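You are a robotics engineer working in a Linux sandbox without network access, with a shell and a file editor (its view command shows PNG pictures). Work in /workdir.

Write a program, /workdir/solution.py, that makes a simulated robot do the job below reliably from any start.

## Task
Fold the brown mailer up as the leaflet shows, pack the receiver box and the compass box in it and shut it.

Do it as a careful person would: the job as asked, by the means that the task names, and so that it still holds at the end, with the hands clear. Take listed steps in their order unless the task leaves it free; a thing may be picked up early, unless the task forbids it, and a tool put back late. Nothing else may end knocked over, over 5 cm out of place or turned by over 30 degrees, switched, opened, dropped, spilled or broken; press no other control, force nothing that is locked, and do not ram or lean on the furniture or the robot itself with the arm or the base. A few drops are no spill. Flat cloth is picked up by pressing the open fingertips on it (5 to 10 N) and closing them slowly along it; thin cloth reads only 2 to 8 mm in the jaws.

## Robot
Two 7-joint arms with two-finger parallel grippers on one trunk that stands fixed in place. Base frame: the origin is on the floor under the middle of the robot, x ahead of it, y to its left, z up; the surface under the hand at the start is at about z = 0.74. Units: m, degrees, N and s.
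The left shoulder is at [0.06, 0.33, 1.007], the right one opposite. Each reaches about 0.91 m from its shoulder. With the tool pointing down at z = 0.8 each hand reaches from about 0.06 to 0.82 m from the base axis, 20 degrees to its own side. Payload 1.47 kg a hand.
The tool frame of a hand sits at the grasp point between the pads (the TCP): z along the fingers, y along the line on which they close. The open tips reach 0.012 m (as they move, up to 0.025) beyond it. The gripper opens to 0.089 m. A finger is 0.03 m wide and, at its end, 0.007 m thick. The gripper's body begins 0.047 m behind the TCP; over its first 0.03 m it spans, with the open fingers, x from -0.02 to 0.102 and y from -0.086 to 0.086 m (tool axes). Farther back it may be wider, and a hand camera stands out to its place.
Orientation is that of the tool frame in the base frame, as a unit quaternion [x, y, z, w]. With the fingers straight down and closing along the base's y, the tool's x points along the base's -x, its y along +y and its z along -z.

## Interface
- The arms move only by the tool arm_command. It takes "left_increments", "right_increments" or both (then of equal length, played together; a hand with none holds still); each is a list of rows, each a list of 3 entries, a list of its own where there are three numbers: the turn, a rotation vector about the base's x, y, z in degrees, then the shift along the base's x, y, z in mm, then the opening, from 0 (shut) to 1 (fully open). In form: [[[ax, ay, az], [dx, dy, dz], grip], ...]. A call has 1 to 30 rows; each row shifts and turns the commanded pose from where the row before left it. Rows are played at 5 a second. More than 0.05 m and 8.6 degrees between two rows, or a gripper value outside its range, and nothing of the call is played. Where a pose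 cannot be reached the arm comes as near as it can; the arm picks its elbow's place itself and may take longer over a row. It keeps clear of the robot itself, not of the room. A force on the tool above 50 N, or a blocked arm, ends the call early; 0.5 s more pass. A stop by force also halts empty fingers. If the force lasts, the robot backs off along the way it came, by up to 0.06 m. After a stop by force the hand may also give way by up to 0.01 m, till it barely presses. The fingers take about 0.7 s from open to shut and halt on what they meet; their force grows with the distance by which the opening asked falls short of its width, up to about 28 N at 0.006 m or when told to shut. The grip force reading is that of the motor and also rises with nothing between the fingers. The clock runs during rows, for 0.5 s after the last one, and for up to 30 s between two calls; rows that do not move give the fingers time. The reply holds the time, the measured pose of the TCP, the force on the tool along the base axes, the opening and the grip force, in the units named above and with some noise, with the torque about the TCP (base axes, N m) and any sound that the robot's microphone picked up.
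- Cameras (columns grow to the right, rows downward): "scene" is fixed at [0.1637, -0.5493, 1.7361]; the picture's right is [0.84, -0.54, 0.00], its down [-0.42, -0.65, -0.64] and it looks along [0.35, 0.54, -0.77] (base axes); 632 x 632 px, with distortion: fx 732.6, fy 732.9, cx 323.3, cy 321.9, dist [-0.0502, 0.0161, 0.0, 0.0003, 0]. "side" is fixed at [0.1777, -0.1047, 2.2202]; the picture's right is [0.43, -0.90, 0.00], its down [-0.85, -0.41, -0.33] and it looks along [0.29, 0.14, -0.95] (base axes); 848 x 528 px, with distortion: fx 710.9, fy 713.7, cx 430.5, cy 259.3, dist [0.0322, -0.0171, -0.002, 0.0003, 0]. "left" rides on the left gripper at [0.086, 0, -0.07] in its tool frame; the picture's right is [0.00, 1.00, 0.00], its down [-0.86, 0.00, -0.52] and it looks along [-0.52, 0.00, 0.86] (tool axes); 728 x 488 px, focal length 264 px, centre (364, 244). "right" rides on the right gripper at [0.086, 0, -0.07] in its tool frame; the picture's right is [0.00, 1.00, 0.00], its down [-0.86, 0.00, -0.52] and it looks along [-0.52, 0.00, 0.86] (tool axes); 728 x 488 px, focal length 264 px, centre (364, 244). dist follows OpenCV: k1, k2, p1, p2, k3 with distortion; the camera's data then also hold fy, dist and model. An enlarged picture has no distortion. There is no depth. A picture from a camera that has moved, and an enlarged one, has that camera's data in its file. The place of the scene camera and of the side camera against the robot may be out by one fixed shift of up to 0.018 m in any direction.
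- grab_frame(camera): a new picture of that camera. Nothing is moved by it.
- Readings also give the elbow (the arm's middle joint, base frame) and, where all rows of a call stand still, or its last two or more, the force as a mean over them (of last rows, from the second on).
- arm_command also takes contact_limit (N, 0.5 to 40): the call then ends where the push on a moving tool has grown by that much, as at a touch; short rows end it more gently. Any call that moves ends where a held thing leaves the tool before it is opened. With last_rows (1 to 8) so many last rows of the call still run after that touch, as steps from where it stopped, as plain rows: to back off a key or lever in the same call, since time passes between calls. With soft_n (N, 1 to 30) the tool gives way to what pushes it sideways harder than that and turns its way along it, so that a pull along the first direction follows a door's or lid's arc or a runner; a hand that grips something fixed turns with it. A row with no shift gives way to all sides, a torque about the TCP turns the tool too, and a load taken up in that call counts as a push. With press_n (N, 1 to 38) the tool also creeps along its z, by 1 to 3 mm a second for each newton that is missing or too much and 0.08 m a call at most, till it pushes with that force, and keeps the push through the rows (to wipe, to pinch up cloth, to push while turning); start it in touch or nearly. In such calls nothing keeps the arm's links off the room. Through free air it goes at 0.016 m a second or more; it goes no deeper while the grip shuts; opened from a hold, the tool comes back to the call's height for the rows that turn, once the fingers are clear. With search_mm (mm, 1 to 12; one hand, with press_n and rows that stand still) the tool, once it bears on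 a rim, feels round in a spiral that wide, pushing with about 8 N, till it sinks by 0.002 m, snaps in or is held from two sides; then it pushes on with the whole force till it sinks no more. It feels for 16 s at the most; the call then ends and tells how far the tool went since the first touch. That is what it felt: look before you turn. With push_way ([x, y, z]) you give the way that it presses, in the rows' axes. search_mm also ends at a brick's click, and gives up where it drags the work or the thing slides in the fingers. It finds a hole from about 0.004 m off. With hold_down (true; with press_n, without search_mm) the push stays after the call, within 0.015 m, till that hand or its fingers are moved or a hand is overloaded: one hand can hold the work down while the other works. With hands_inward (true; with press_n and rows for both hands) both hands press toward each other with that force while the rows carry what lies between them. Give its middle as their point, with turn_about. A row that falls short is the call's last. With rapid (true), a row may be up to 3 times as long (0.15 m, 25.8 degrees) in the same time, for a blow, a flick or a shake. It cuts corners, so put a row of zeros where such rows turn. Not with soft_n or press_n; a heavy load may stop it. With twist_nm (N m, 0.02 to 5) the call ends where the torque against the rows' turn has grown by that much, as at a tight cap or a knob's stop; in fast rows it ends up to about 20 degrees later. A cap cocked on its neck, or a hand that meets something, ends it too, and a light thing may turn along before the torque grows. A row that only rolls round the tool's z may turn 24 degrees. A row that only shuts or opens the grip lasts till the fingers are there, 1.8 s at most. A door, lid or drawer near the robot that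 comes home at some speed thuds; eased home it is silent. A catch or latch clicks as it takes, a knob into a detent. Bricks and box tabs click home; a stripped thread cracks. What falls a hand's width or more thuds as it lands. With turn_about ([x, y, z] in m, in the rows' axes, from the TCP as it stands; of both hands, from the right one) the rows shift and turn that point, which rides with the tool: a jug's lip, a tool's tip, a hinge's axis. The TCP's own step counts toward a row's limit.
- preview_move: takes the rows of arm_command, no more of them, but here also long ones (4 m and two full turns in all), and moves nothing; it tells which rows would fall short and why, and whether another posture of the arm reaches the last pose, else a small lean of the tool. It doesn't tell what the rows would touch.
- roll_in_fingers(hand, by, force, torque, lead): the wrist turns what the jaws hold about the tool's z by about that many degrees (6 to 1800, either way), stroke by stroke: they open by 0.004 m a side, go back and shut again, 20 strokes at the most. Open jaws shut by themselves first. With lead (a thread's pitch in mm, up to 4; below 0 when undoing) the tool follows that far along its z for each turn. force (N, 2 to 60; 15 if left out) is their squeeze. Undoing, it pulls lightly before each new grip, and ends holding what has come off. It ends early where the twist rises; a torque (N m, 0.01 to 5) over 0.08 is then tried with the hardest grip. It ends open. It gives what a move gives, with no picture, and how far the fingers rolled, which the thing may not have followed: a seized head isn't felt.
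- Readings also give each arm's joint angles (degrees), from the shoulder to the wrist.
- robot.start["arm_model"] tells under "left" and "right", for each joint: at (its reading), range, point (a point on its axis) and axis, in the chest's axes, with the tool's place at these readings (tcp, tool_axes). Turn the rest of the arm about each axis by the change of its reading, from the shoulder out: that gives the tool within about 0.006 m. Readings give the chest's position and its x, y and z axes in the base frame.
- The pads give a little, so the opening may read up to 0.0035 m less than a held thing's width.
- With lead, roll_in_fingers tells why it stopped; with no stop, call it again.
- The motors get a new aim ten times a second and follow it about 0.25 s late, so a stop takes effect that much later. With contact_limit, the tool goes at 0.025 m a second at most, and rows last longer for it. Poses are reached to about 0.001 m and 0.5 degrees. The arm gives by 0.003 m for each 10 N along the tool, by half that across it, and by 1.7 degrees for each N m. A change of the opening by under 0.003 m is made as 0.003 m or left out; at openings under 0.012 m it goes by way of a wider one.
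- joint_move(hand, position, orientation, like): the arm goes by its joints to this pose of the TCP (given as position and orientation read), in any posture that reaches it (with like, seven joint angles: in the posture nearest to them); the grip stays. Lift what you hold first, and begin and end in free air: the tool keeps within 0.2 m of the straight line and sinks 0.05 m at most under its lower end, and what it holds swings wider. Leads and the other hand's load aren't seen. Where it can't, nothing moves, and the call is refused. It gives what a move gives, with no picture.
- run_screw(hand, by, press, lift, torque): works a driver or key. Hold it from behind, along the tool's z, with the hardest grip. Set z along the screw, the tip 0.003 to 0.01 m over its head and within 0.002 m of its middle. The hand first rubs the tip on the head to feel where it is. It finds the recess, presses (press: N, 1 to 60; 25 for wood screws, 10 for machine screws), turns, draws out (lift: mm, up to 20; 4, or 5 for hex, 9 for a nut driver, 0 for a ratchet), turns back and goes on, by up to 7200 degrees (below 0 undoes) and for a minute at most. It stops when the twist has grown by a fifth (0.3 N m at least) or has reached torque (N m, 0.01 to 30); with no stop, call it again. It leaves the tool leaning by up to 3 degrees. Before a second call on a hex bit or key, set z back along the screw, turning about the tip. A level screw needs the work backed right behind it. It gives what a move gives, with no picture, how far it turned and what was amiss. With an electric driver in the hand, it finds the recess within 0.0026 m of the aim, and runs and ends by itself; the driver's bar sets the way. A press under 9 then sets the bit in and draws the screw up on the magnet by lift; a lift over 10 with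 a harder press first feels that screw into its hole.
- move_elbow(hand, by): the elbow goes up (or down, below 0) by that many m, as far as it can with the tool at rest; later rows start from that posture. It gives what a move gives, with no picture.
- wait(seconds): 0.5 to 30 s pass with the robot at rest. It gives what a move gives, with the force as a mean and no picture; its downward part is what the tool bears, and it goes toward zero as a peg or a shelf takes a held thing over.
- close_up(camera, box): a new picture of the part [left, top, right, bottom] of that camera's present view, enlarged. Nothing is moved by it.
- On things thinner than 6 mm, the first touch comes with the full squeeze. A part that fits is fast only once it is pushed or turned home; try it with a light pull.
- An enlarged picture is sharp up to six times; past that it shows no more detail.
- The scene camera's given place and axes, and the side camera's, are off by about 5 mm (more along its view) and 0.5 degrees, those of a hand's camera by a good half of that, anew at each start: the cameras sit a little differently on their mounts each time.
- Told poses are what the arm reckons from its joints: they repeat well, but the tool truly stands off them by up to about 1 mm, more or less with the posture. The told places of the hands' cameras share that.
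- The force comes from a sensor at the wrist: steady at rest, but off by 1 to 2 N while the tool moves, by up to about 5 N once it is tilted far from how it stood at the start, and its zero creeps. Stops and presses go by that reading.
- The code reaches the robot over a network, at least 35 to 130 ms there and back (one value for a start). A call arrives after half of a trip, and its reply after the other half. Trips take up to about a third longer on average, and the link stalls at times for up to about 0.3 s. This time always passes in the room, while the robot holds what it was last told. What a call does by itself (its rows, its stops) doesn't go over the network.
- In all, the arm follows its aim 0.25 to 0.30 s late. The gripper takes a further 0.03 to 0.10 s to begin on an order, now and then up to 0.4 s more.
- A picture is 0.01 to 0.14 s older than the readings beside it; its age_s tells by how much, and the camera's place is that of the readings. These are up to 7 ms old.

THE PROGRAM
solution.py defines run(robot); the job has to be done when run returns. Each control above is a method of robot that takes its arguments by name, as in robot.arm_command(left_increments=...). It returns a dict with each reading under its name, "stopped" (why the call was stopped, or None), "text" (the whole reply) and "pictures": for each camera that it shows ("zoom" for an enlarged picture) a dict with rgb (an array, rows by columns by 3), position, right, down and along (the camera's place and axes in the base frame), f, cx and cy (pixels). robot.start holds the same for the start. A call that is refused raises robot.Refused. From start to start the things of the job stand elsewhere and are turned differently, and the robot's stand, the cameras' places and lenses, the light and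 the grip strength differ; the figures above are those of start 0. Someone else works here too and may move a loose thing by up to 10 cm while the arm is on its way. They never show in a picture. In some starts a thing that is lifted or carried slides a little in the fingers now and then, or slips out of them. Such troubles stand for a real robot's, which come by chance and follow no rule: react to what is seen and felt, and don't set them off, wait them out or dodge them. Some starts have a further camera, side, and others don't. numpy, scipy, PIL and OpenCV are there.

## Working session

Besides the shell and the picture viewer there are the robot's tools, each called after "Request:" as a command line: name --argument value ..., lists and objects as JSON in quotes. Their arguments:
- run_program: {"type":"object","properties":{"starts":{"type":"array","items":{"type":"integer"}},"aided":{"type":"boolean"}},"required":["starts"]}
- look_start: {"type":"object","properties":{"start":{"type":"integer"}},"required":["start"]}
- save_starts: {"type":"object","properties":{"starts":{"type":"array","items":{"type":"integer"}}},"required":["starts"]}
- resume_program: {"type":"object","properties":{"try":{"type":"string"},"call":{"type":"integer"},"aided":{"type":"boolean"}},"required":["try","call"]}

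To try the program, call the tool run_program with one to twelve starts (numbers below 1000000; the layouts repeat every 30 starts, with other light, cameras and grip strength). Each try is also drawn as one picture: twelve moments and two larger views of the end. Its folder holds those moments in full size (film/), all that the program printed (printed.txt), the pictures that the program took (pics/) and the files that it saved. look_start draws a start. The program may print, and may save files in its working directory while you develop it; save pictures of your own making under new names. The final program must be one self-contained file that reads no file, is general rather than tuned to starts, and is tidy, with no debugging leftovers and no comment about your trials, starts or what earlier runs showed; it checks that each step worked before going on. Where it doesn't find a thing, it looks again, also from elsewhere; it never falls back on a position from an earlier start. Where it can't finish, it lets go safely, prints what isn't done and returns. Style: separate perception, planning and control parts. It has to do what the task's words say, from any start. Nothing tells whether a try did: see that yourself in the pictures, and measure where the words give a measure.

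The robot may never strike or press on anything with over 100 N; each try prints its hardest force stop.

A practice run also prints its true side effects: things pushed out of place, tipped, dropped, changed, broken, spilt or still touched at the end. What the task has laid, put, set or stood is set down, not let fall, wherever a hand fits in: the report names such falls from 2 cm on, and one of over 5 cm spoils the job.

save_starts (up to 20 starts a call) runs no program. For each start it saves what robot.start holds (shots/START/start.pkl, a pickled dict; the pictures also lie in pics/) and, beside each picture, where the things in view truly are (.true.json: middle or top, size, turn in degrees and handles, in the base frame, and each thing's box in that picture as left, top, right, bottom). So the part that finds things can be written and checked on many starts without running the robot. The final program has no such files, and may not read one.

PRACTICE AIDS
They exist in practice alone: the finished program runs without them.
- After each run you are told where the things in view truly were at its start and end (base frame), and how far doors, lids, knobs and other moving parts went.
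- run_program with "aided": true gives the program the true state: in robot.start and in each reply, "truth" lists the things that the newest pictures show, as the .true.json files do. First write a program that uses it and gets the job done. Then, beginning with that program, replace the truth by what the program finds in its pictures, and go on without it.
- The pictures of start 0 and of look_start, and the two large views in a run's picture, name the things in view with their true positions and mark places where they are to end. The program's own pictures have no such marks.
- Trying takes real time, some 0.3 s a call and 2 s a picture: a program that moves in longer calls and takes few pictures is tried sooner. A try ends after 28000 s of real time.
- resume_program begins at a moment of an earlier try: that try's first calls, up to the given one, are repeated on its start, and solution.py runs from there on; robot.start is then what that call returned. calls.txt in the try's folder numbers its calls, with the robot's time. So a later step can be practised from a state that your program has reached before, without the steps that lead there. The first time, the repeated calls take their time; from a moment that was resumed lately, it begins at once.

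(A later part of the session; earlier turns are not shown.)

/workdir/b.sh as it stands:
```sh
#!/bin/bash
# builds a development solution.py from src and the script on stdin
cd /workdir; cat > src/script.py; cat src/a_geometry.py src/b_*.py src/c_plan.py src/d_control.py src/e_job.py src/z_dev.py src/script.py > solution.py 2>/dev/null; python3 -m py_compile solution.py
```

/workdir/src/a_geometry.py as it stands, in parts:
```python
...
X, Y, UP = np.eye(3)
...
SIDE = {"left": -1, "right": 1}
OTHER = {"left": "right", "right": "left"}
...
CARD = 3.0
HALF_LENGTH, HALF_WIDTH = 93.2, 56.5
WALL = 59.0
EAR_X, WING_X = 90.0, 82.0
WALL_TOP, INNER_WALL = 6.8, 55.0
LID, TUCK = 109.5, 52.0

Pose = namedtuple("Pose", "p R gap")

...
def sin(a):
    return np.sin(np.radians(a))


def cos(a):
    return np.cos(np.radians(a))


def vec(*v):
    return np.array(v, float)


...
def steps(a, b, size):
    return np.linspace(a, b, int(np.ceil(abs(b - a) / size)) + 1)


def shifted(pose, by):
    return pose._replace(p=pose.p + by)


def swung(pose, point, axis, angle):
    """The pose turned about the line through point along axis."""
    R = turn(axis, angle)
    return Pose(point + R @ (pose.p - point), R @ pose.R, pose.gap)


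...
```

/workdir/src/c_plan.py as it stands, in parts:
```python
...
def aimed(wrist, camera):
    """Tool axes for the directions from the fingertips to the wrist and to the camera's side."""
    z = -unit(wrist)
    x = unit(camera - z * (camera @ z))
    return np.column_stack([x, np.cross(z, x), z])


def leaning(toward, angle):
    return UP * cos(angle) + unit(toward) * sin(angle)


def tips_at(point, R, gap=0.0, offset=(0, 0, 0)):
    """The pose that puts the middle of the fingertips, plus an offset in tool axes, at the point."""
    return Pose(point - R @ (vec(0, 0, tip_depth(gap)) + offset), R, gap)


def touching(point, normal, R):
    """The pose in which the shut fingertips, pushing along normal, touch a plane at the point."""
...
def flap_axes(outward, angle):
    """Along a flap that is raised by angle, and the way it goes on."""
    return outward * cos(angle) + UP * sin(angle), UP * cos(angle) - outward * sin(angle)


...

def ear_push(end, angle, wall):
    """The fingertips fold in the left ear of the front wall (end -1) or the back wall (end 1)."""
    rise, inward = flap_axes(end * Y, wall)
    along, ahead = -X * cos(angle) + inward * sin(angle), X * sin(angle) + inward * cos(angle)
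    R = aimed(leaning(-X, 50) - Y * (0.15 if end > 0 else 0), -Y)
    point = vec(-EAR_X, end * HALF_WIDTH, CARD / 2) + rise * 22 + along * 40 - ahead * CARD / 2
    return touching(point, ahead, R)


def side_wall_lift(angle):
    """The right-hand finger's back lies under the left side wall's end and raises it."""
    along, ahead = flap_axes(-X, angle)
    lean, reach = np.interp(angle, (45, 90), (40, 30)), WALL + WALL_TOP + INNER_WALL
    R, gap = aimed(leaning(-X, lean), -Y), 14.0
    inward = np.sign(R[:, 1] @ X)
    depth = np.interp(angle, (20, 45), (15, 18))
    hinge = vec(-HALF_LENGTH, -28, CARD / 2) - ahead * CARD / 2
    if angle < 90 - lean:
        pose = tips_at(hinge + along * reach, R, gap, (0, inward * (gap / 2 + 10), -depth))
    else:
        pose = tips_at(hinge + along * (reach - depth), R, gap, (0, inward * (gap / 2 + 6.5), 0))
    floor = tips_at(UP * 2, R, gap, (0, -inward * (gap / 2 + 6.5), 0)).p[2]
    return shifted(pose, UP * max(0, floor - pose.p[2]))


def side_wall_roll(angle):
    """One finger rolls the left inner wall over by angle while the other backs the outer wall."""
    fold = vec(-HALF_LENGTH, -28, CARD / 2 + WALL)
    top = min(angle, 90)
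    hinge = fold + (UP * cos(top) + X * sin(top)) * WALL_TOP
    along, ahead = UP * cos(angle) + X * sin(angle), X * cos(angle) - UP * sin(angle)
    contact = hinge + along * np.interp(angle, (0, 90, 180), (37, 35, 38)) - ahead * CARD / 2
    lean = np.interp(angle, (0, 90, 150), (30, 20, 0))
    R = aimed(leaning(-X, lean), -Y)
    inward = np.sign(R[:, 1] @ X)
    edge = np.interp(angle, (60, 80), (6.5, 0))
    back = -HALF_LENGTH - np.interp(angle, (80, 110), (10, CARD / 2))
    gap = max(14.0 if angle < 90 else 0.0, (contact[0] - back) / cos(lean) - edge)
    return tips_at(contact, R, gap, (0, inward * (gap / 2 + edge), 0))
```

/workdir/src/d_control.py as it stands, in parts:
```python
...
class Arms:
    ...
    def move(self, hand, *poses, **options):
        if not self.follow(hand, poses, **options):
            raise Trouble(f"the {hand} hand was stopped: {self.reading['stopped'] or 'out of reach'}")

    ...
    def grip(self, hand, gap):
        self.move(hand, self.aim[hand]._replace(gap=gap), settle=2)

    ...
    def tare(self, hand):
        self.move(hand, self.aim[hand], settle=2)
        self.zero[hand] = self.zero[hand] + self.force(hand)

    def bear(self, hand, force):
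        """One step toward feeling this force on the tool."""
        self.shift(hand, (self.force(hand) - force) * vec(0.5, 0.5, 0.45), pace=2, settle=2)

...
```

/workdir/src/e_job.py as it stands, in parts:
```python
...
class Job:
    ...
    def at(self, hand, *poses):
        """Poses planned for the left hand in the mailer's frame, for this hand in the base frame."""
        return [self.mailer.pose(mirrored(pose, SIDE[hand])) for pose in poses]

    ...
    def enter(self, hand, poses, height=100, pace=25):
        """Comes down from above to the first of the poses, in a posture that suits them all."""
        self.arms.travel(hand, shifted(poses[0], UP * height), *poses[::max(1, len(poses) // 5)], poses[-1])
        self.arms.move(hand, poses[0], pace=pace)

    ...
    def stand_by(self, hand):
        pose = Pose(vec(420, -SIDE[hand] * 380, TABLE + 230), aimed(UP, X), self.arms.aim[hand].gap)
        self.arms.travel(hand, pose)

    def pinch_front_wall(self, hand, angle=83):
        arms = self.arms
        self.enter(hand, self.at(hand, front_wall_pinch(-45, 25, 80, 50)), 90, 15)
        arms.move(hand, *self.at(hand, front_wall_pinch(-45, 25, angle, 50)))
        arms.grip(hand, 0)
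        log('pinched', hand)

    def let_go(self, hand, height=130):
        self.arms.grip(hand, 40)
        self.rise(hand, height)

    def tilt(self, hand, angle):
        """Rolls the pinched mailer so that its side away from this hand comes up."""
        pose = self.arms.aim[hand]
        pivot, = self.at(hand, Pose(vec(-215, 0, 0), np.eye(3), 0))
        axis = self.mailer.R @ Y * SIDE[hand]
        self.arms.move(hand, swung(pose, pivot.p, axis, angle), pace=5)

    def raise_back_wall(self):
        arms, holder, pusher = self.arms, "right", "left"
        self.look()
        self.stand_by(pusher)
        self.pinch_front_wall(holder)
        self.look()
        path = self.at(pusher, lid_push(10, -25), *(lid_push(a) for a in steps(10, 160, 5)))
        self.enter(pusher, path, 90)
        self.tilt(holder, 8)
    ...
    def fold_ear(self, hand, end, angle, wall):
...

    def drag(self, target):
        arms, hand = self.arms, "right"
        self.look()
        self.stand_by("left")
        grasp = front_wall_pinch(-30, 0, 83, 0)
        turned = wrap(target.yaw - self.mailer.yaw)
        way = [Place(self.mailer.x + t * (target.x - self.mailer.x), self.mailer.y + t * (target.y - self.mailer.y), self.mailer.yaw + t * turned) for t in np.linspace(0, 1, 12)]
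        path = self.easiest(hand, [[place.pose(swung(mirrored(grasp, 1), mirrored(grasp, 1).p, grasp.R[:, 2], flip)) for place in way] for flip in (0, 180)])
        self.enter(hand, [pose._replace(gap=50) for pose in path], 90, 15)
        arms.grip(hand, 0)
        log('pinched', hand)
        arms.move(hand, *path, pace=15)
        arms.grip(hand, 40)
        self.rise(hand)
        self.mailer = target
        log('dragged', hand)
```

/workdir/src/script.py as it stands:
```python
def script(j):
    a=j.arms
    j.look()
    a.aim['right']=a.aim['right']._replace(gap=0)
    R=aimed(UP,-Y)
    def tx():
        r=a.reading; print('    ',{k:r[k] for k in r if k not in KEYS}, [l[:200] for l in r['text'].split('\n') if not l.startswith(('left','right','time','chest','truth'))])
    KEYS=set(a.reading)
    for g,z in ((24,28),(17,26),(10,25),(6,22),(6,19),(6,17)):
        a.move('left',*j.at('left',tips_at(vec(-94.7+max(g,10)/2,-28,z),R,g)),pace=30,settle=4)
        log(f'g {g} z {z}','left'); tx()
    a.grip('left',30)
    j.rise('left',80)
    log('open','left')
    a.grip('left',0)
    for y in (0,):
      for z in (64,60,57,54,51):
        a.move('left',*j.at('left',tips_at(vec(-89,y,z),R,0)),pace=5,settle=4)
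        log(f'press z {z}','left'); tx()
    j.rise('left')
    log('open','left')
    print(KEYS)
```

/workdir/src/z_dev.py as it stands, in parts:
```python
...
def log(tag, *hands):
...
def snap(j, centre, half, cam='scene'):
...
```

View /workdir/pics/tops.png

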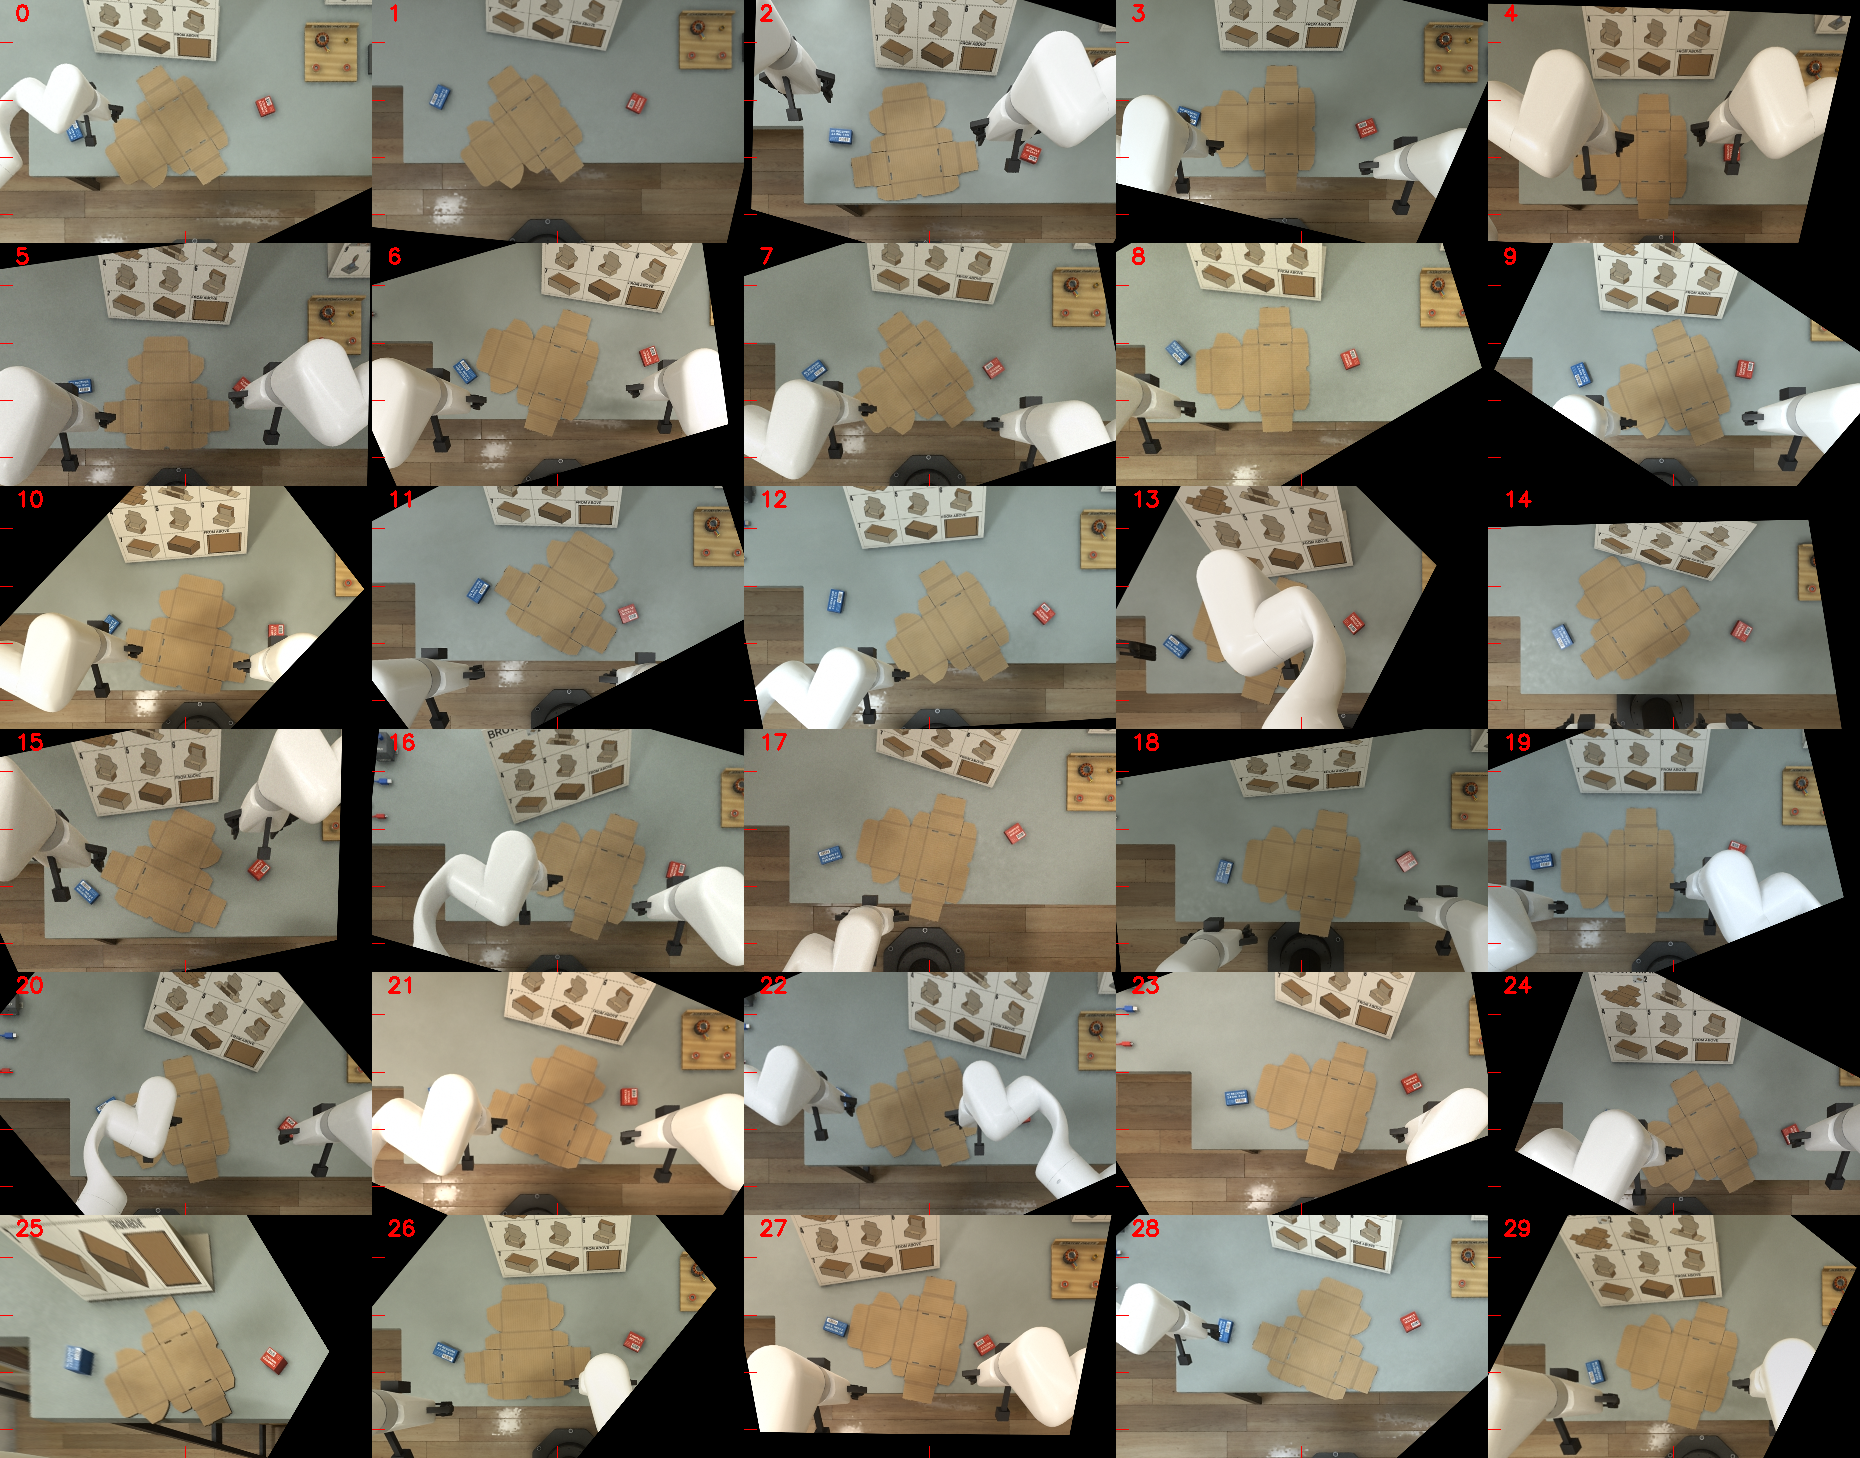

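View /workdir/pics/grip.png

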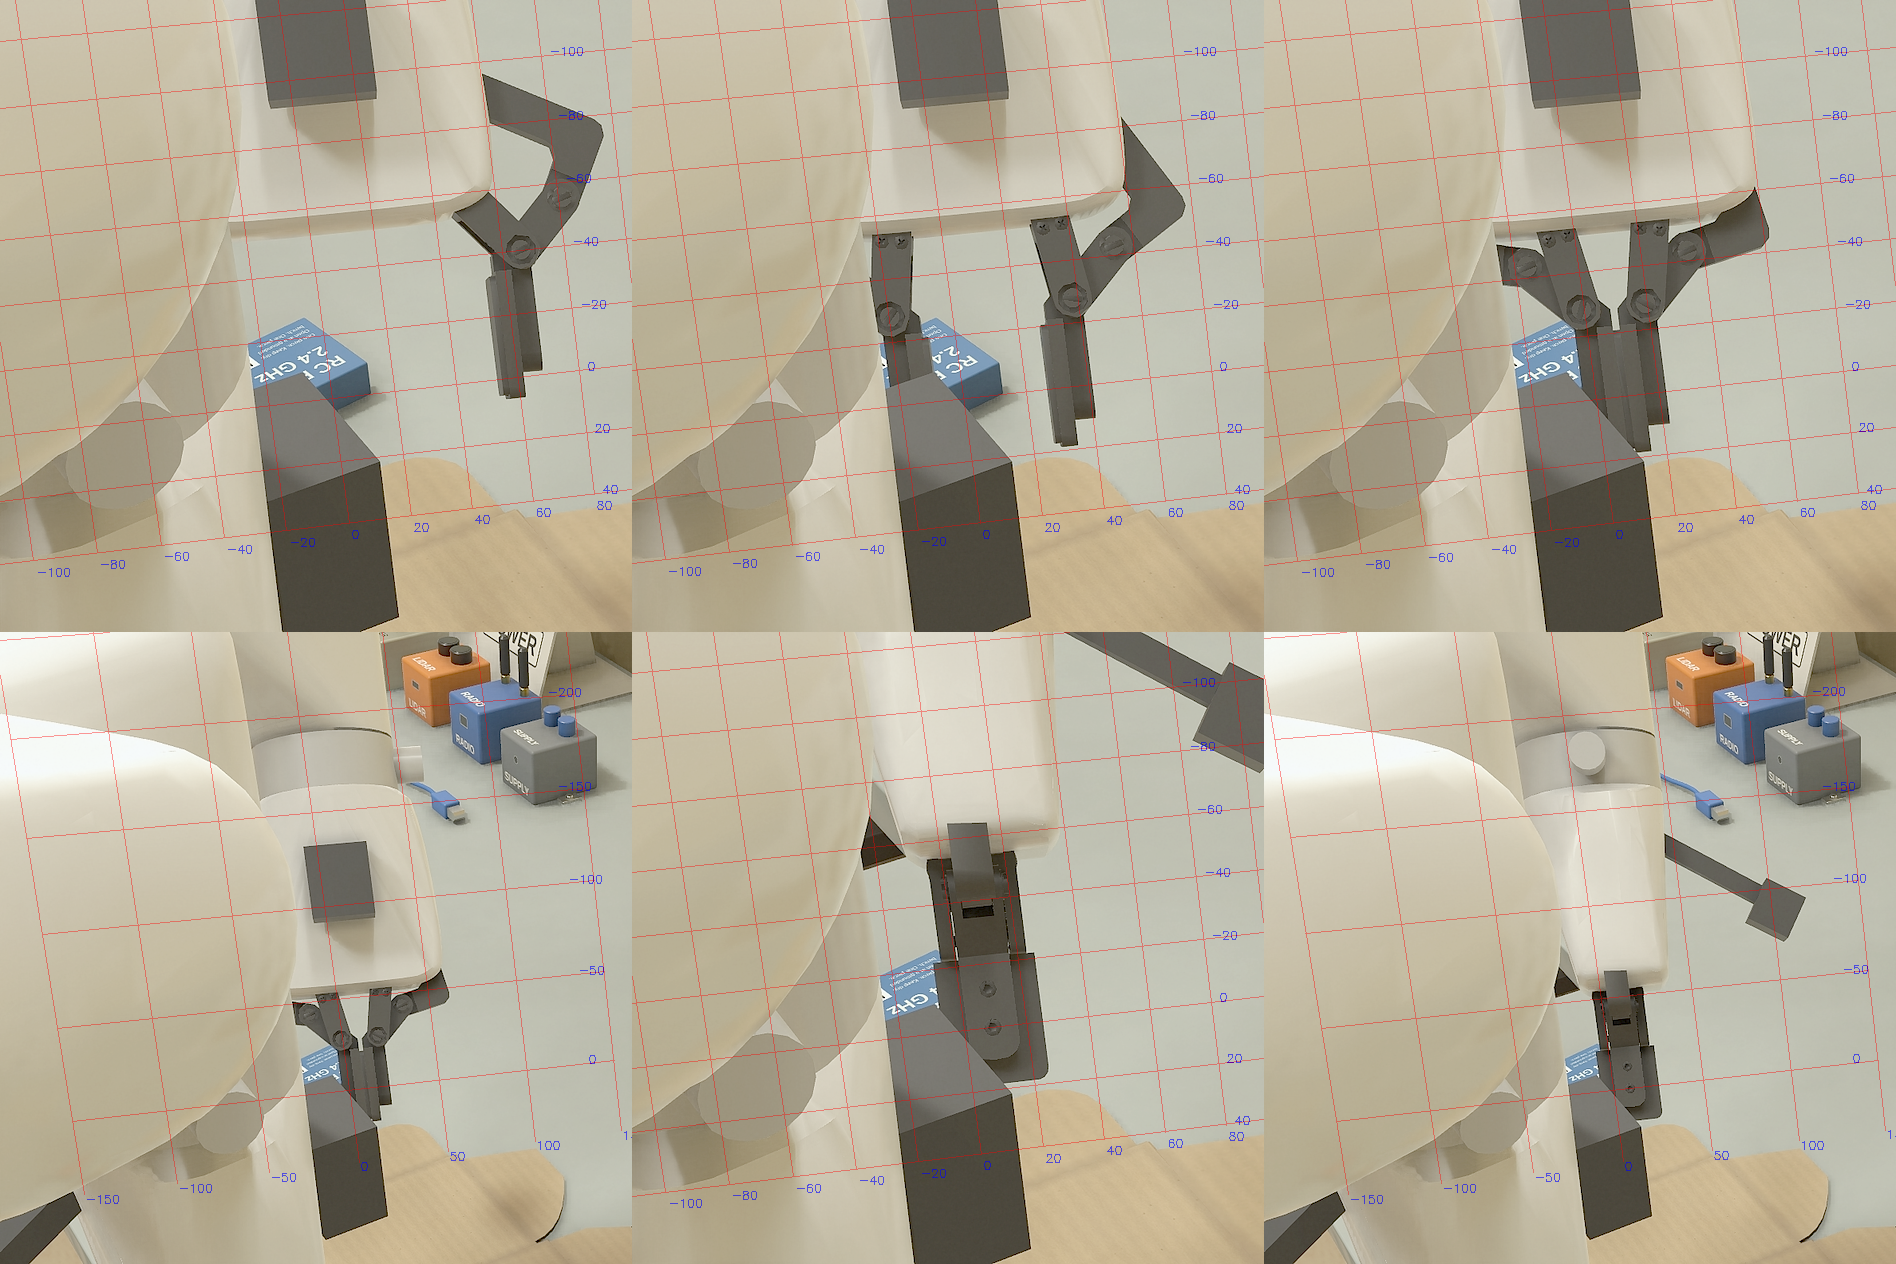

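```bash
cd /workdir; python3 - <<'EOF'
s=open('src/c_plan.py').read()
a=s.index('def ear_push'); b=s.index('def side_wall_lift')
s=s[:a]+'''def corner_push(hinge, inward, angle, radius, R):
    """The fingertips swing a flap that points to the left round an upright crease."""
    along, ahead = -X * cos(angle) + inward * sin(angle), X * sin(angle) + inward * cos(angle)
    return touching(hinge + along * radius - ahead * CARD / 2, ahead, R)


def ear_push(end, angle, wall):
    """Folds in the left ear of the front wall (end -1) or the back wall (end 1)."""
    rise, inward = flap_axes(end * Y, wall)
    R = aimed(leaning(-X, 50) - Y * (0.15 if end > 0 else 0), -Y)
    return corner_push(vec(-EAR_X, end * HALF_WIDTH, CARD / 2) + rise * 22, inward, angle, 40, R)


def wall_pinch(y, height, lean, gap=0.0):
    """The jaws astride the left ears or the finished left wall."""
    return tips_at(vec(-EAR_X, y, height), aimed(leaning(-Y, lean), -Y))._replace(gap=gap)


'''+s[b:]
s+='''

def lid_axes(angle):
    """Along the lid, and the way it shuts; at 0 it stands upright."""
    return flap_axes(Y, 90 + angle)


def tuck_pinch(angle, lid=0.0, gap=0.0):
    """The jaws on the tuck flap's left end."""
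    along, _ = lid_axes(lid + angle)
    crease = LID_CREASE + lid_axes(lid)[0] * LID
    return tips_at(crease + along * 27 - X * 48, aimed(-X, along))._replace(gap=gap)


def wing_push(angle, lid):
    """Folds in the left wing of the lid."""
    rise, inward = lid_axes(lid)
    return corner_push(LID_CREASE - X * WING_X + rise * 60, inward, angle, 35, aimed(leaning(-X, 80), -Y))


def wall_press():
    """The fingers lie on the left wall's top, clear of the wing."""
    R = aimed(leaning(-X, 68), -Y)
    return tips_at(vec(-90, -12, WALL + CARD), R, 0.0, (0, -6.5 * np.sign(R[:, 1] @ UP), 0))


def lid_shut(lid, tuck=None, reach=38.0, lean=0.0, gap=85.0):
    """The rear fingertip bears on the lid; with tuck, the front one folds the tuck flap that far."""
    along, ahead = lid_axes(lid)
    crease = LID_CREASE + along * LID - X * 12
    rear = crease - along * reach - ahead * CARD / 2
    if tuck is not None:
        along, ahead = lid_axes(lid + tuck)
        gap, lean = np.linalg.norm(crease + along * reach - ahead * CARD / 2 - rear), lid + tuck / 2 - 90
    R = aimed(leaning(-Y, lean), -X)
    return tips_at(rear, R, gap, (0, np.sign(R[:, 1] @ Y) * gap / 2, 0))
'''
open('src/c_plan.py','w').write(s)
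s=open('src/a_geometry.py').read()
s=s.replace("LID, TUCK = 109.5, 52.0\n","LID, TUCK = 109.5, 52.0\nLID_CREASE = np.array([0, HALF_WIDTH, CARD / 2 + WALL])\n")
open('src/a_geometry.py','w').write(s)

s=open('src/e_job.py').read()
a=s.index('    def side_wall'); b=s.index('    def drag')
s=s[:a]+'''    def hold_ears(self, hand):
        """Pinches the tips of both ears and pushes them down, which sets both long walls upright."""
        arms = self.arms
        self.enter(hand, self.at(hand, wall_pinch(3, 21, 4, 40)), 90, 15)
        arms.tare(hand)
        arms.grip(hand, 0)
        log('ears pinched', hand, OTHER[hand])
        self.let_go(OTHER[hand])
        for z in (17, 13, 10, 7):
            arms.move(hand, *self.at(hand, wall_pinch(3, z, 4)), pace=3, settle=2)
            log(f'ears {z}', hand)

    def tilt(self, hand, angle, reach=215):
        """Rolls the pinched mailer so that its side away from this hand comes up."""
        pivot, = self.at(hand, Pose(vec(-reach, 0, 0), np.eye(3), 0))
        self.arms.move(hand, swung(self.arms.aim[hand], pivot.p, self.mailer.R @ Y * SIDE[hand], angle), pace=5)

    def side_wall(self, hand, reach, angle):
        arms, holder = self.arms, OTHER[hand]
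        path = self.at(hand, shifted(side_wall_lift(20), -X * 40), *(side_wall_lift(a) for a in steps(20, 88, 4)))
        self.enter(hand, path, 60)
        self.tilt(holder, angle, reach)
        arms.move(hand, path[1], pace=8)
        log('under', hand, holder)
        self.tilt(holder, -angle, reach)
        log('down', hand, holder)
        arms.move(hand, *path[1:], pace=8)
        log('lifted', hand, holder)

    def roll(self, hand):
        arms, holder = self.arms, OTHER[hand]
        for a0, a1 in ((0, 90), (90, 162)):
            arms.move(hand, *self.at(hand, *(side_wall_roll(a) for a in steps(a0, a1, 5))), pace=5, settle=1)
            log(f'roll {a1}', hand, holder)
        arms.move(hand, *self.at(hand, wall_pinch(-28, 29, 0)), settle=5)
        log('squeezed', hand, holder)
        for z in (25, 21, 17, 14):
            arms.move(hand, *self.at(hand, wall_pinch(-28, z, 0)), pace=3, settle=2)
            log(f'seat {z}', hand)
        arms.bear(hand, UP * 3)
        arms.bear(hand, UP * 3)
        log('eased', hand)

'''+s[b:]
a=s.index('    def tilt'); b=s.index('    def raise_back_wall')
s=s[:a]+s[b:]
open('src/e_job.py','w').write(s)
EOF
./b.sh <<'EOF'
def script(j):
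    a=j.arms
    j.look()
    j.pinch_front_wall('right')
    j.look()
    j.fold_ear('left',1,152,82)
    j.fold_ear('left',-1,152,83)
    j.rise('left')
    j.let_go('right'); j.stand_by('right')
    j.pinch_front_wall('left')
    j.look()
    j.fold_ear('right',1,152,78)
    j.fold_ear('right',-1,152,83)
    j.rise('right',130)
    log('ears in')
    j.hold_ears('right')
    snap(j,(0,0,40),150,'left')
    j.side_wall('left',215,7.5)
    j.roll('left')
EOF
```

```text
(no output)
```

Request:
resume_program --try "runs/035_start5" --call 98 --aided true

```text
start 5: the program ran to its end; ended at 467 s after 68 calls; force stops 0; side effects: dx mailer right front ear is still touched; dx mailer right back ear is still touched; dx mailer left side is still touched; dx mailer left inner is still touched; picture: runs/039_start5/film.png
truly, at the start (base frame, m): brown mailer middle [0.442, 0.07, 0.741], turned -89.0 degrees; receiver box middle [0.543, 0.367, 0.748], turned -84.0 degrees; brown mailer inside top [0.446, 0.07, 0.743], turned -89.0 degrees; compass box middle [0.54, -0.197, 0.748], turned -132.0 degrees; brown mailer right inner wall middle [0.444, -0.118, 0.741], turned to 0.0 degrees (shut 90.0, open 0.0); brown mailer right wall top middle [0.444, -0.086, 0.741], turned to 0.0 degrees (shut 90.0, open 0.0); brown mailer right outer wall middle [0.443, -0.053, 0.741], turned to -0.0 degrees (shut 90.0, open 0.0); brown mailer right front ear middle [0.359, -0.046, 0.741], turned to -0.0 degrees (shut 90.0, open 0.0); brown mailer right back ear middle [0.528, -0.044, 0.741], turned to 0.0 degrees (shut 90.0, open 0.0); brown mailer left inner wall middle [0.44, 0.258, 0.741], turned to 0.0 degrees (shut 90.0, open 0.0); brown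 mailer left wall top middle [0.44, 0.226, 0.741], turned to 0.0 degrees (shut 90.0, open 0.0); brown mailer left front ear middle [0.356, 0.184, 0.741], turned to -0.0 degrees (shut 90.0, open 0.0); brown mailer left outer wall middle [0.441, 0.193, 0.741], turned to -0.0 degrees (shut 90.0, open 0.0); brown mailer right lid wing middle [0.614, -0.032, 0.741], turned to 0.0 degrees (shut 90.0, open 0.0); brown mailer left back ear middle [0.525, 0.186, 0.741], turned to 0.0 degrees (shut 90.0, open 0.0); brown mailer front wall middle [0.356, 0.069, 0.741], turned to 0.0 degrees (shut 90.0, open 0.0)
truly, at the end (base frame, m): brown mailer middle [0.509, 0.021, 0.741], turned -88.0 degrees; receiver box middle [0.533, 0.364, 0.748], turned -77.0 degrees; brown mailer inside top [0.513, 0.021, 0.743], turned -88.0 degrees; compass box middle [0.559, -0.226, 0.748], turned -159.0 degrees; brown mailer left front ear middle [0.475, 0.11, 0.769], turned to 89.6 degrees (shut 90.0, open 0.0); brown mailer left wall top middle [0.506, 0.111, 0.802], turned to 67.5 degrees (shut 90.0, open 0.0); brown mailer left inner wall middle [0.506, 0.108, 0.774], turned to 112.5 degrees (shut 90.0, open 0.0); brown mailer right front ear middle [0.481, -0.069, 0.769], turned to 91.1 degrees (shut 90.0, open 0.0); brown mailer left outer wall middle [0.506, 0.114, 0.771], turned to 90.1 degrees (shut 90.0, open 0.0); brown mailer right back ear middle [0.546, -0.067, 0.772], turned to 90.8 degrees (shut 90.0, open 0.0); brown mailer right outer wall middle [0.513, -0.102, 0.742], turned to 0.9 degrees (shut 90.0, open 0.0); brown mailer left back ear middle [0.541, 0.112, 0.772], turned to 89.6 degrees (shut 90.0, open 0.0); brown mailer right wall top middle [0.514, -0.135, 0.742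], turned to 0.8 degrees (shut 90.0, open 0.0); brown mailer front wall middle [0.453, 0.019, 0.771], turned to 91.5 degrees (shut 90.0, open 0.0); brown mailer right inner wall middle [0.515, -0.167, 0.744], turned to 0.6 degrees (shut 90.0, open 0.0); brown mailer right lid wing middle [0.579, -0.08, 0.856], turned to 1.0 degrees (shut 90.0, open 0.0)
truly, parts that move: brown mailer right inner wall turns from 90 (shut) to 0 (open) degrees: 0 at the start, 0 to 0.9 on the way, 0.6 at the end; brown mailer right wall top turns from 90 (shut) to 0 (open) degrees: 0 at the start, -0.8 to 0.8 on the way, 0.8 at the end; brown mailer right outer wall turns from 90 (shut) to 0 (open) degrees: -0 at the start, -0 to 2 on the way, 0.9 at the end; brown mailer right front ear turns from 90 (shut) to 0 (open) degrees: -0 at the start, -14.7 to 151.5 on the way, 91.1 at the end; brown mailer right back ear turns from 90 (shut) to 0 (open) degrees: 0 at the start, -13.9 to 149.5 on the way, 90.8 at the end; brown mailer left inner wall turns from 90 (shut) to 0 (open) degrees: 0 at the start, 0 to 112.5 on the way, 112.5 at the end; brown mailer left wall top turns from 90 (shut) to 0 (open) degrees: 0 at the start, 0 to 68.7 on the way, 67.5 at the end; brown mailer left front ear turns from 90 (shut) to 0 (open) degrees: -0 at the start, -14.7 to 151.5 on the way, 89.6 at the end
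 G26 | BW=76 FW=83 LBE=89 LFE=91 LLW=10 RBE=91 RFE=91 | off [-1.  1.  2.] 0 tilt 0
[50 t426] ears 10 |r e[-1.3  1.9  7.6] F[ 1.3 -3.  12. ] g3.1/0 G25 | BW=78 FW=86 LBE=89 LFE=91 LLW=10 RBE=91 RFE=91 | off [-1.  2.  2.] 0 tilt 0
[51 t428] ears 7 |r e[-1.3  1.9  6. ] F[ 1.2 -2.1  9.8] g3.1/0 G25 | BW=83 FW=91 LBE=89 LFE=91 LLW=10 RBE=91 RFE=91 | off [-1.  2.  2.] 0 tilt 0
[57 t439] under |l e[ 0.3 -0.3 -0.2] F[-1.2 -0.2  0.4] g14.0/14 G0 |r e[ 0.3 -0.1  0.5] F[ 0.3 -0.  -0.6] g3.1/0 G25 | BW=84 FW=92 LBE=89? LFE=90? LLW=10? LOW=2 RBE=90 RFE=90 ROW=2 | off [ 2. -0. 25.] 0 tilt 7
[58 t441] down |l e[ 0.2 -0.4 -0.3] F[-1.4 -0.2 -0.5] g13.5/14 G0 |r e[-0.6  1.2  5.1] F[ 2.2 -2.2  8.4] g3.1/0 G25 | BW=84 FW=92 LBE=89? LFE=90? LIW=7 LLW=10? LOW=14 LWT=8 RBE=91 RFE=91 | off [-1.  1.  3.] 0 tilt 1
[59 t447] lifted |l e[ 0.3 -0.6 -0.4] F[-1.5 -0.2  0.2] g14.0/14 G0 |r e[-1.   1.6  4.8] F[ 0.8 -0.8  7.1] g3.1/0 G25 | BW=84 FW=92 LBE=89? LFE=90 LIW=6 LLW=10 LOW=84 LWT=6 RBE=90 RFE=90 | off [-1.  1.  2.] 0 tilt 0
[60 t452] roll 90 |l e[ 0.4 -0.9  0.8] F[-1.4 -0.7  3.1] g52.0/52 G1 |r e[-1.   1.6  4.6] F[ 0.6 -0.5  7. ] g3.1/0 G25 | BW=84? FW=92 LBE=90 LFE=90 LIW=22 LLW=10 LOW=90 LWT=69 RBE=90 RFE=91 | off [-1.  1.  1.] 0 tilt 0
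[61 t456] roll 162 |l e[-0.5 -0.3  0.8] F[-2.1  0.1  3.8] g21.6/21 G3 |r e[-0.7  1.7  5. ] F[ 1.5 -1.3  8.6] g3.1/0 G26 | BW=84? FW=92 LBE=90 LFE=90 LIW=93 LLW=10 LOW=90 LWT=68 RBE=91 RFE=91 | off [-1.  1.  1.] 0 tilt 0
[62 t458] squeezed |l e[ 0.4 -0.7 -0.7] F[-2.3 -0.2  0.3] g9.6/0 G20 |r e[-0.3  1.7  5. ] F[ 1.9 -1.1  8. ] g3.1/0 G25 | BW=84? FW=92 LBE=90 LFE=90 LIW=112 LLW=10? LOW=90 LWT=68 RBE=91 RFE=91 | off [0. 1. 2.] 1 tilt 1
[63 t459] seat 25 |l e[-0.  -0.1  1.5] F[-4.  -0.9  4.1] g9.1/0 G19 | BW=84? FW=92 LBE=90 LFE=90 LIW=112 LLW=10? LOW=90 LWT=68 RBE=91 RFE=91 | off [0. 1. 1.] 0 tilt 0
[64 t460] seat 21 |l e[-0.   0.1  5.5] F[-5.1 -5.5 14. ] g9.1/0 G20 | BW=84? FW=92 LBE=90 LFE=90 LIW=112 LLW=10? LOW=90 LWT=68 RBE=91 RFE=91 | off [0. 2. 1.] 0 tilt 0
[65 t462] seat 17 |l e[0.2 0.8 9.1] F[-4.7 -7.6 20.7] g9.1/0 G19 | BW=84? FW=92 LBE=90 LFE=90 LIW=112 LLW=10? LOW=90 LWT=68 RBE=91 RFE=91 | off [0. 2. 1.] 0 tilt 0
[66 t463] seat 14 |l e[ 0.1  1.5 10.2] F[-5.3 -5.9 21.1] g9.1/0 G20 | BW=84? FW=92 LBE=90 LFE=90 LIW=112 LLW=10? LOW=90 LWT=68 RBE=91 RFE=91 | off [0. 2. 1.] 0 tilt 0
[68 t466] eased |l e[2.2 0.1 2.5] F[-1.5 -0.6  5. ] g9.6/0 G20 | BW=84? FW=92 LBE=90 LFE=90 LIW=112 LLW=10? LOW=90 LWT=68 RBE=91 RFE=91 | off [0. 0. 1.] 1 tilt 0
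```

```bash
cd /workdir; head -22 runs/039_start5/printed.txt | cut -c1-230; python3 dev/m.py runs/039_start5 7 8 9 11 2>&1 | tail -1; cat dev/m.py
```

```text
[5 t245] pinched |r e[ 0.6  0.5 -0.3] F[-0.  -0.2  0.1] g2.9/0 G26 | BW=83 FW=83 LLW=10 | off [0. 1. 2.] 0 tilt 0
[10 t276] ear 1 |l e[-0.3  0.6 -0.3] F[-1.9 -0.6  0.1] g0.0/0 G23 |r e[ 0.7  0.6 -0.2] F[0.3 0.4 0. ] g2.9/0 G26 | BW=77 FW=83 LBE=149 LLW=10 | off [ 1. -0.  2.] -1 tilt 0
[11 t280] rest | BW=77 FW=83 LBE=89 LLW=10 | off [0. 0. 2.] 0 tilt 0
   MOVED [12 joint_move] receiver box [0.543, 0.367, 0.748] [0.533, 0.364, 0.748] -77.0 [415.3 211.1 834.4] [445.8 -35.8 791.2]
[16 t311] ear -1 |l e[ 0.1 -0.2 -0.4] F[-1.3  0.5  0.2] g0.0/0 G23 |r e[ 0.4  0.5 -0.2] F[ 0.2 -0.4  0. ] g2.9/0 G25 | BW=77 FW=83 LBE=89 LFE=152 LLW=10 | off [-0. -1.  2.] 0 tilt 0
[17 t315] rest | BW=77 FW=83 LBE=89 LFE=91 LLW=10 | off [0. 0. 2.] 0 tilt 0
[26 t334] pinched |l e[0.2 1.  0.5] F[-0.3 -0.4  0.1] g2.9/0 G25 | BW=76 FW=83 LBE=89 LFE=91 LLW=10 | off [0. 1. 2.] 0 tilt 0
[32 t366] ear 1 |r e[ 0.6 -0.1  0.3] F[ 0.4 -0.7  0.5] g0.0/0 G23 |l e[0.2 0.9 0.6] F[-0.8  0.1  0.3] g2.9/0 G25 | BW=76 FW=82 LBE=89 LFE=91 LLW=10? RBE=149 | off [-1.  0.  2.] 0 tilt 0
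[33 t370] rest | BW=76 FW=83 LBE=89 LFE=91 LLW=10? RBE=89 | off [0. 0. 2.] 0 tilt 0
[38 t400] ear -1 |r e[ 1.4 -0.   0.2] F[0.5 0.6 0.3] g0.0/0 G23 |l e[0.2 0.7 0.5] F[-0.7 -0.7  0.3] g2.9/0 G26 | BW=76 FW=83 LBE=89 LFE=91 LLW=10? RBE=89 RFE=151 | off [0. 0. 2.] 0 tilt 0
[39 t405] rest | BW=76 FW=83 LBE=89 LFE=91 LLW=10? RBE=89 RFE=90 | off [0. 0. 2.] 0 tilt 0
[40 t406] ears in | BW=76 FW=83 LBE=89 LFE=91 LLW=10? RBE=89 RFE=90 | off [0. 0. 2.] 0 tilt 0
[45 t419] ears pinched |r e[0.1 0.4 0.1] F[-0.2 -0.3  0.1] g3.1/0 G26 |l e[0.3 0.8 0.6] F[-0.6 -0.2  0.2] g2.9/0 G25 | BW=75 FW=83 LBE=89 LFE=91 LLW=10? RBE=90 RFE=90 | off [0. 0. 2.] 0 tilt 0
[48 t424] ears 17 |r e[-0.3  0.8  4. ] F[ 0.1 -0.7  5.9] g2.9/0 G25 | BW=76 FW=83 LBE=89 LFE=91 LLW=10 RBE=90 RFE=90 | off [-1.  1.  2.] 0 tilt 0
[49 t425] ears 13 |r e[-1.3  0.9  7.6] F[ 1.2 -4.4 12. ] g3.1/0 G26 | BW=76 FW=83 LBE=89 LFE=91 LLW=10 RBE=91 RFE=91 | off [-1.  1.  2.] 0 tilt 0
[50 t426] ears 10 |r e[-1.3  1.9  7.6] F[ 1.3 -3.  12. ] g3.1/0 G25 | BW=78 FW=86 LBE=89 LFE=91 LLW=10 RBE=91 RFE=91 | off [-1.  2.  2.] 0 tilt 0
[51 t428] ears 7 |r e[-1.3  1.9  6. ] F[ 1.2 -2.1  9.8] g3.1/0 G25 | BW=83 FW=91 LBE=89 LFE=91 LLW=10 RBE=91 RFE=91 | off [-1.  2.  2.] 0 tilt 0
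[57 t439] under |l e[ 0.3 -0.3 -0.2] F[-1.2 -0.2  0.4] g14.0/14 G0 |r e[ 0.3 -0.1  0.5] F[ 0.3 -0.  -0.6] g3.1/0 G25 | BW=84 FW=92 LBE=89? LFE=90? LLW=10? LOW=2 RBE=90 RFE=90 ROW=2 | off [ 2. -0. 25.] 0 tilt 7
[58 t441] down |l e[ 0.2 -0.4 -0.3] F[-1.4 -0.2 -0.5] g13.5/14 G0 |r e[-0.6  1.2  5.1] F[ 2.2 -2.2  8.4] g3.1/0 G25 | BW=84 FW=92 LBE=89? LFE=90? LIW=7 LLW=10? LOW=14 LWT=8 RBE=91 RFE=91 | off [-1.  1.  3.] 0 tilt 1
[59 t447] lifted |l e[ 0.3 -0.6 -0.4] F[-1.5 -0.2  0.2] g14.0/14 G0 |r e[-1.   1.6  4.8] F[ 0.8 -0.8  7.1] g3.1/0 G25 | BW=84 FW=92 LBE=89? LFE=90 LIW=6 LLW=10 LOW=84 LWT=6 RBE=90 RFE=90 | off [-1.  1.  2.] 0 tilt 0
[60 t452] roll 90 |l e[ 0.4 -0.9  0.8] F[-1.4 -0.7  3.1] g52.0/52 G1 |r e[-1.   1.6  4.6] F[ 0.6 -0.5  7. ] g3.1/0 G25 | BW=84? FW=92 LBE=90 LFE=90 LIW=22 LLW=10 LOW=90 LWT=69 RBE=90 RFE=91 | off [-1.  1.  1.] 0 tilt 0
[61 t456] roll 162 |l e[-0.5 -0.3  0.8] F[-2.1  0.1  3.8] g21.6/21 G3 |r e[-0.7  1.7  5. ] F[ 1.5 -1.3  8.6] g3.1/0 G26 | BW=84? FW=92 LBE=90 LFE=90 LIW=93 LLW=10 LOW=90 LWT=68 RBE=91 RFE=91 | off [-1.  1.  1.] 0 tilt 0
ValueError: invalid literal for int() with base 10: 'runs/039_start5'
import sys,glob
from PIL import Image
# montage of film frames: m.py run idx... 
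d=glob.glob(f'/workdir/runs/{int(sys.argv[1]):03d}_*')[0]; fs=sorted(glob.glob(d+'/film/*.png')); ids=[int(a) for a in sys.argv[2:]]
ims=[Image.open(fs[i]) for i in ids]; w,h=ims[0].size; c=min(3,len(ims))
W=Image.new('RGB',(w*c,h*((len(ims)+c-1)//c)))
for i,im in enumerate(ims): W.paste(im,(w*(i%c),h*(i//c)))
W.save('/workdir/pics/m.png'); print([fs[i].split('/')[-1] for i in ids])
```

View /workdir/runs/039_start5/sheet.png

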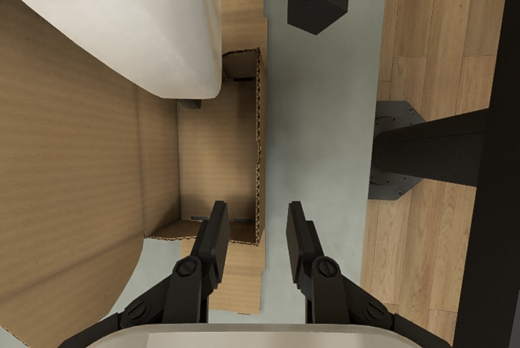

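```bash
cd /workdir; python3 - <<'EOF'
s=open('src/c_plan.py').read()
s=s.replace("np.interp(angle, (0, 90, 180), (37, 35, 38))","np.interp(angle, (0, 90, 120, 160), (37, 35, 37, 46))")
s=s.replace("lean = np.interp(angle, (0, 90, 150), (30, 20, 0))","lean = np.interp(angle, (0, 90, 160), (30, 20, -5))")
s=s.replace("back = -HALF_LENGTH - np.interp(angle, (80, 110), (10, CARD / 2))","back = -HALF_LENGTH - np.interp(angle, (80, 110, 145, 160), (10, CARD / 2, CARD / 2, 5))")
s=s.replace('''def lid_axes''','''def side_wall_squeeze(height, gap=6.0):
    """Leaning inward, so that only the inner fingertip presses and the wall's top can sink."""
    return tips_at(vec(-EAR_X - 2, -28, height), aimed(leaning(X, 5), -Y))._replace(gap=gap)


def lid_axes''')
open('src/c_plan.py','w').write(s)
s=open('src/e_job.py').read()
a=s.index("        arms.move(hand, *self.at(hand, wall_pinch(-28, 29, 0))"); b=s.index("        arms.bear(hand, UP * 3)")
s=s[:a]+'''        arms.move(hand, *self.at(hand, side_wall_squeeze(16)), settle=5)
        log('squeezed', hand, holder)
        for z in (12, 8, 4):
            arms.move(hand, *self.at(hand, side_wall_squeeze(z)), pace=3, settle=2)
            log(f'seat {z}', hand)
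'''+s[b:]
open('src/e_job.py','w').write(s)
EOF
./b.sh <<'EOF'
def script(j):
    a=j.arms
    j.look()
    a.aim['right']=a.aim['right']._replace(gap=0)
    for z in (5,1,-3,-6):
        a.move('right', *j.at('right', wall_pinch(1, z, 4)), pace=3, settle=2)
        log(f'ears {z}', 'right')
    a.bear('right',UP*4);a.bear('right',UP*4)
    log('eased','right')
    j.side_wall('left',215,7.5)
    j.roll('left')
    j.let_go('right')
    log('right off','left')
    j.let_go('left')
    log('left off','left')
    snap(j,(0,0,40),150,'left')
    log('left off','left')
EOF
```

```text
(no output)
```

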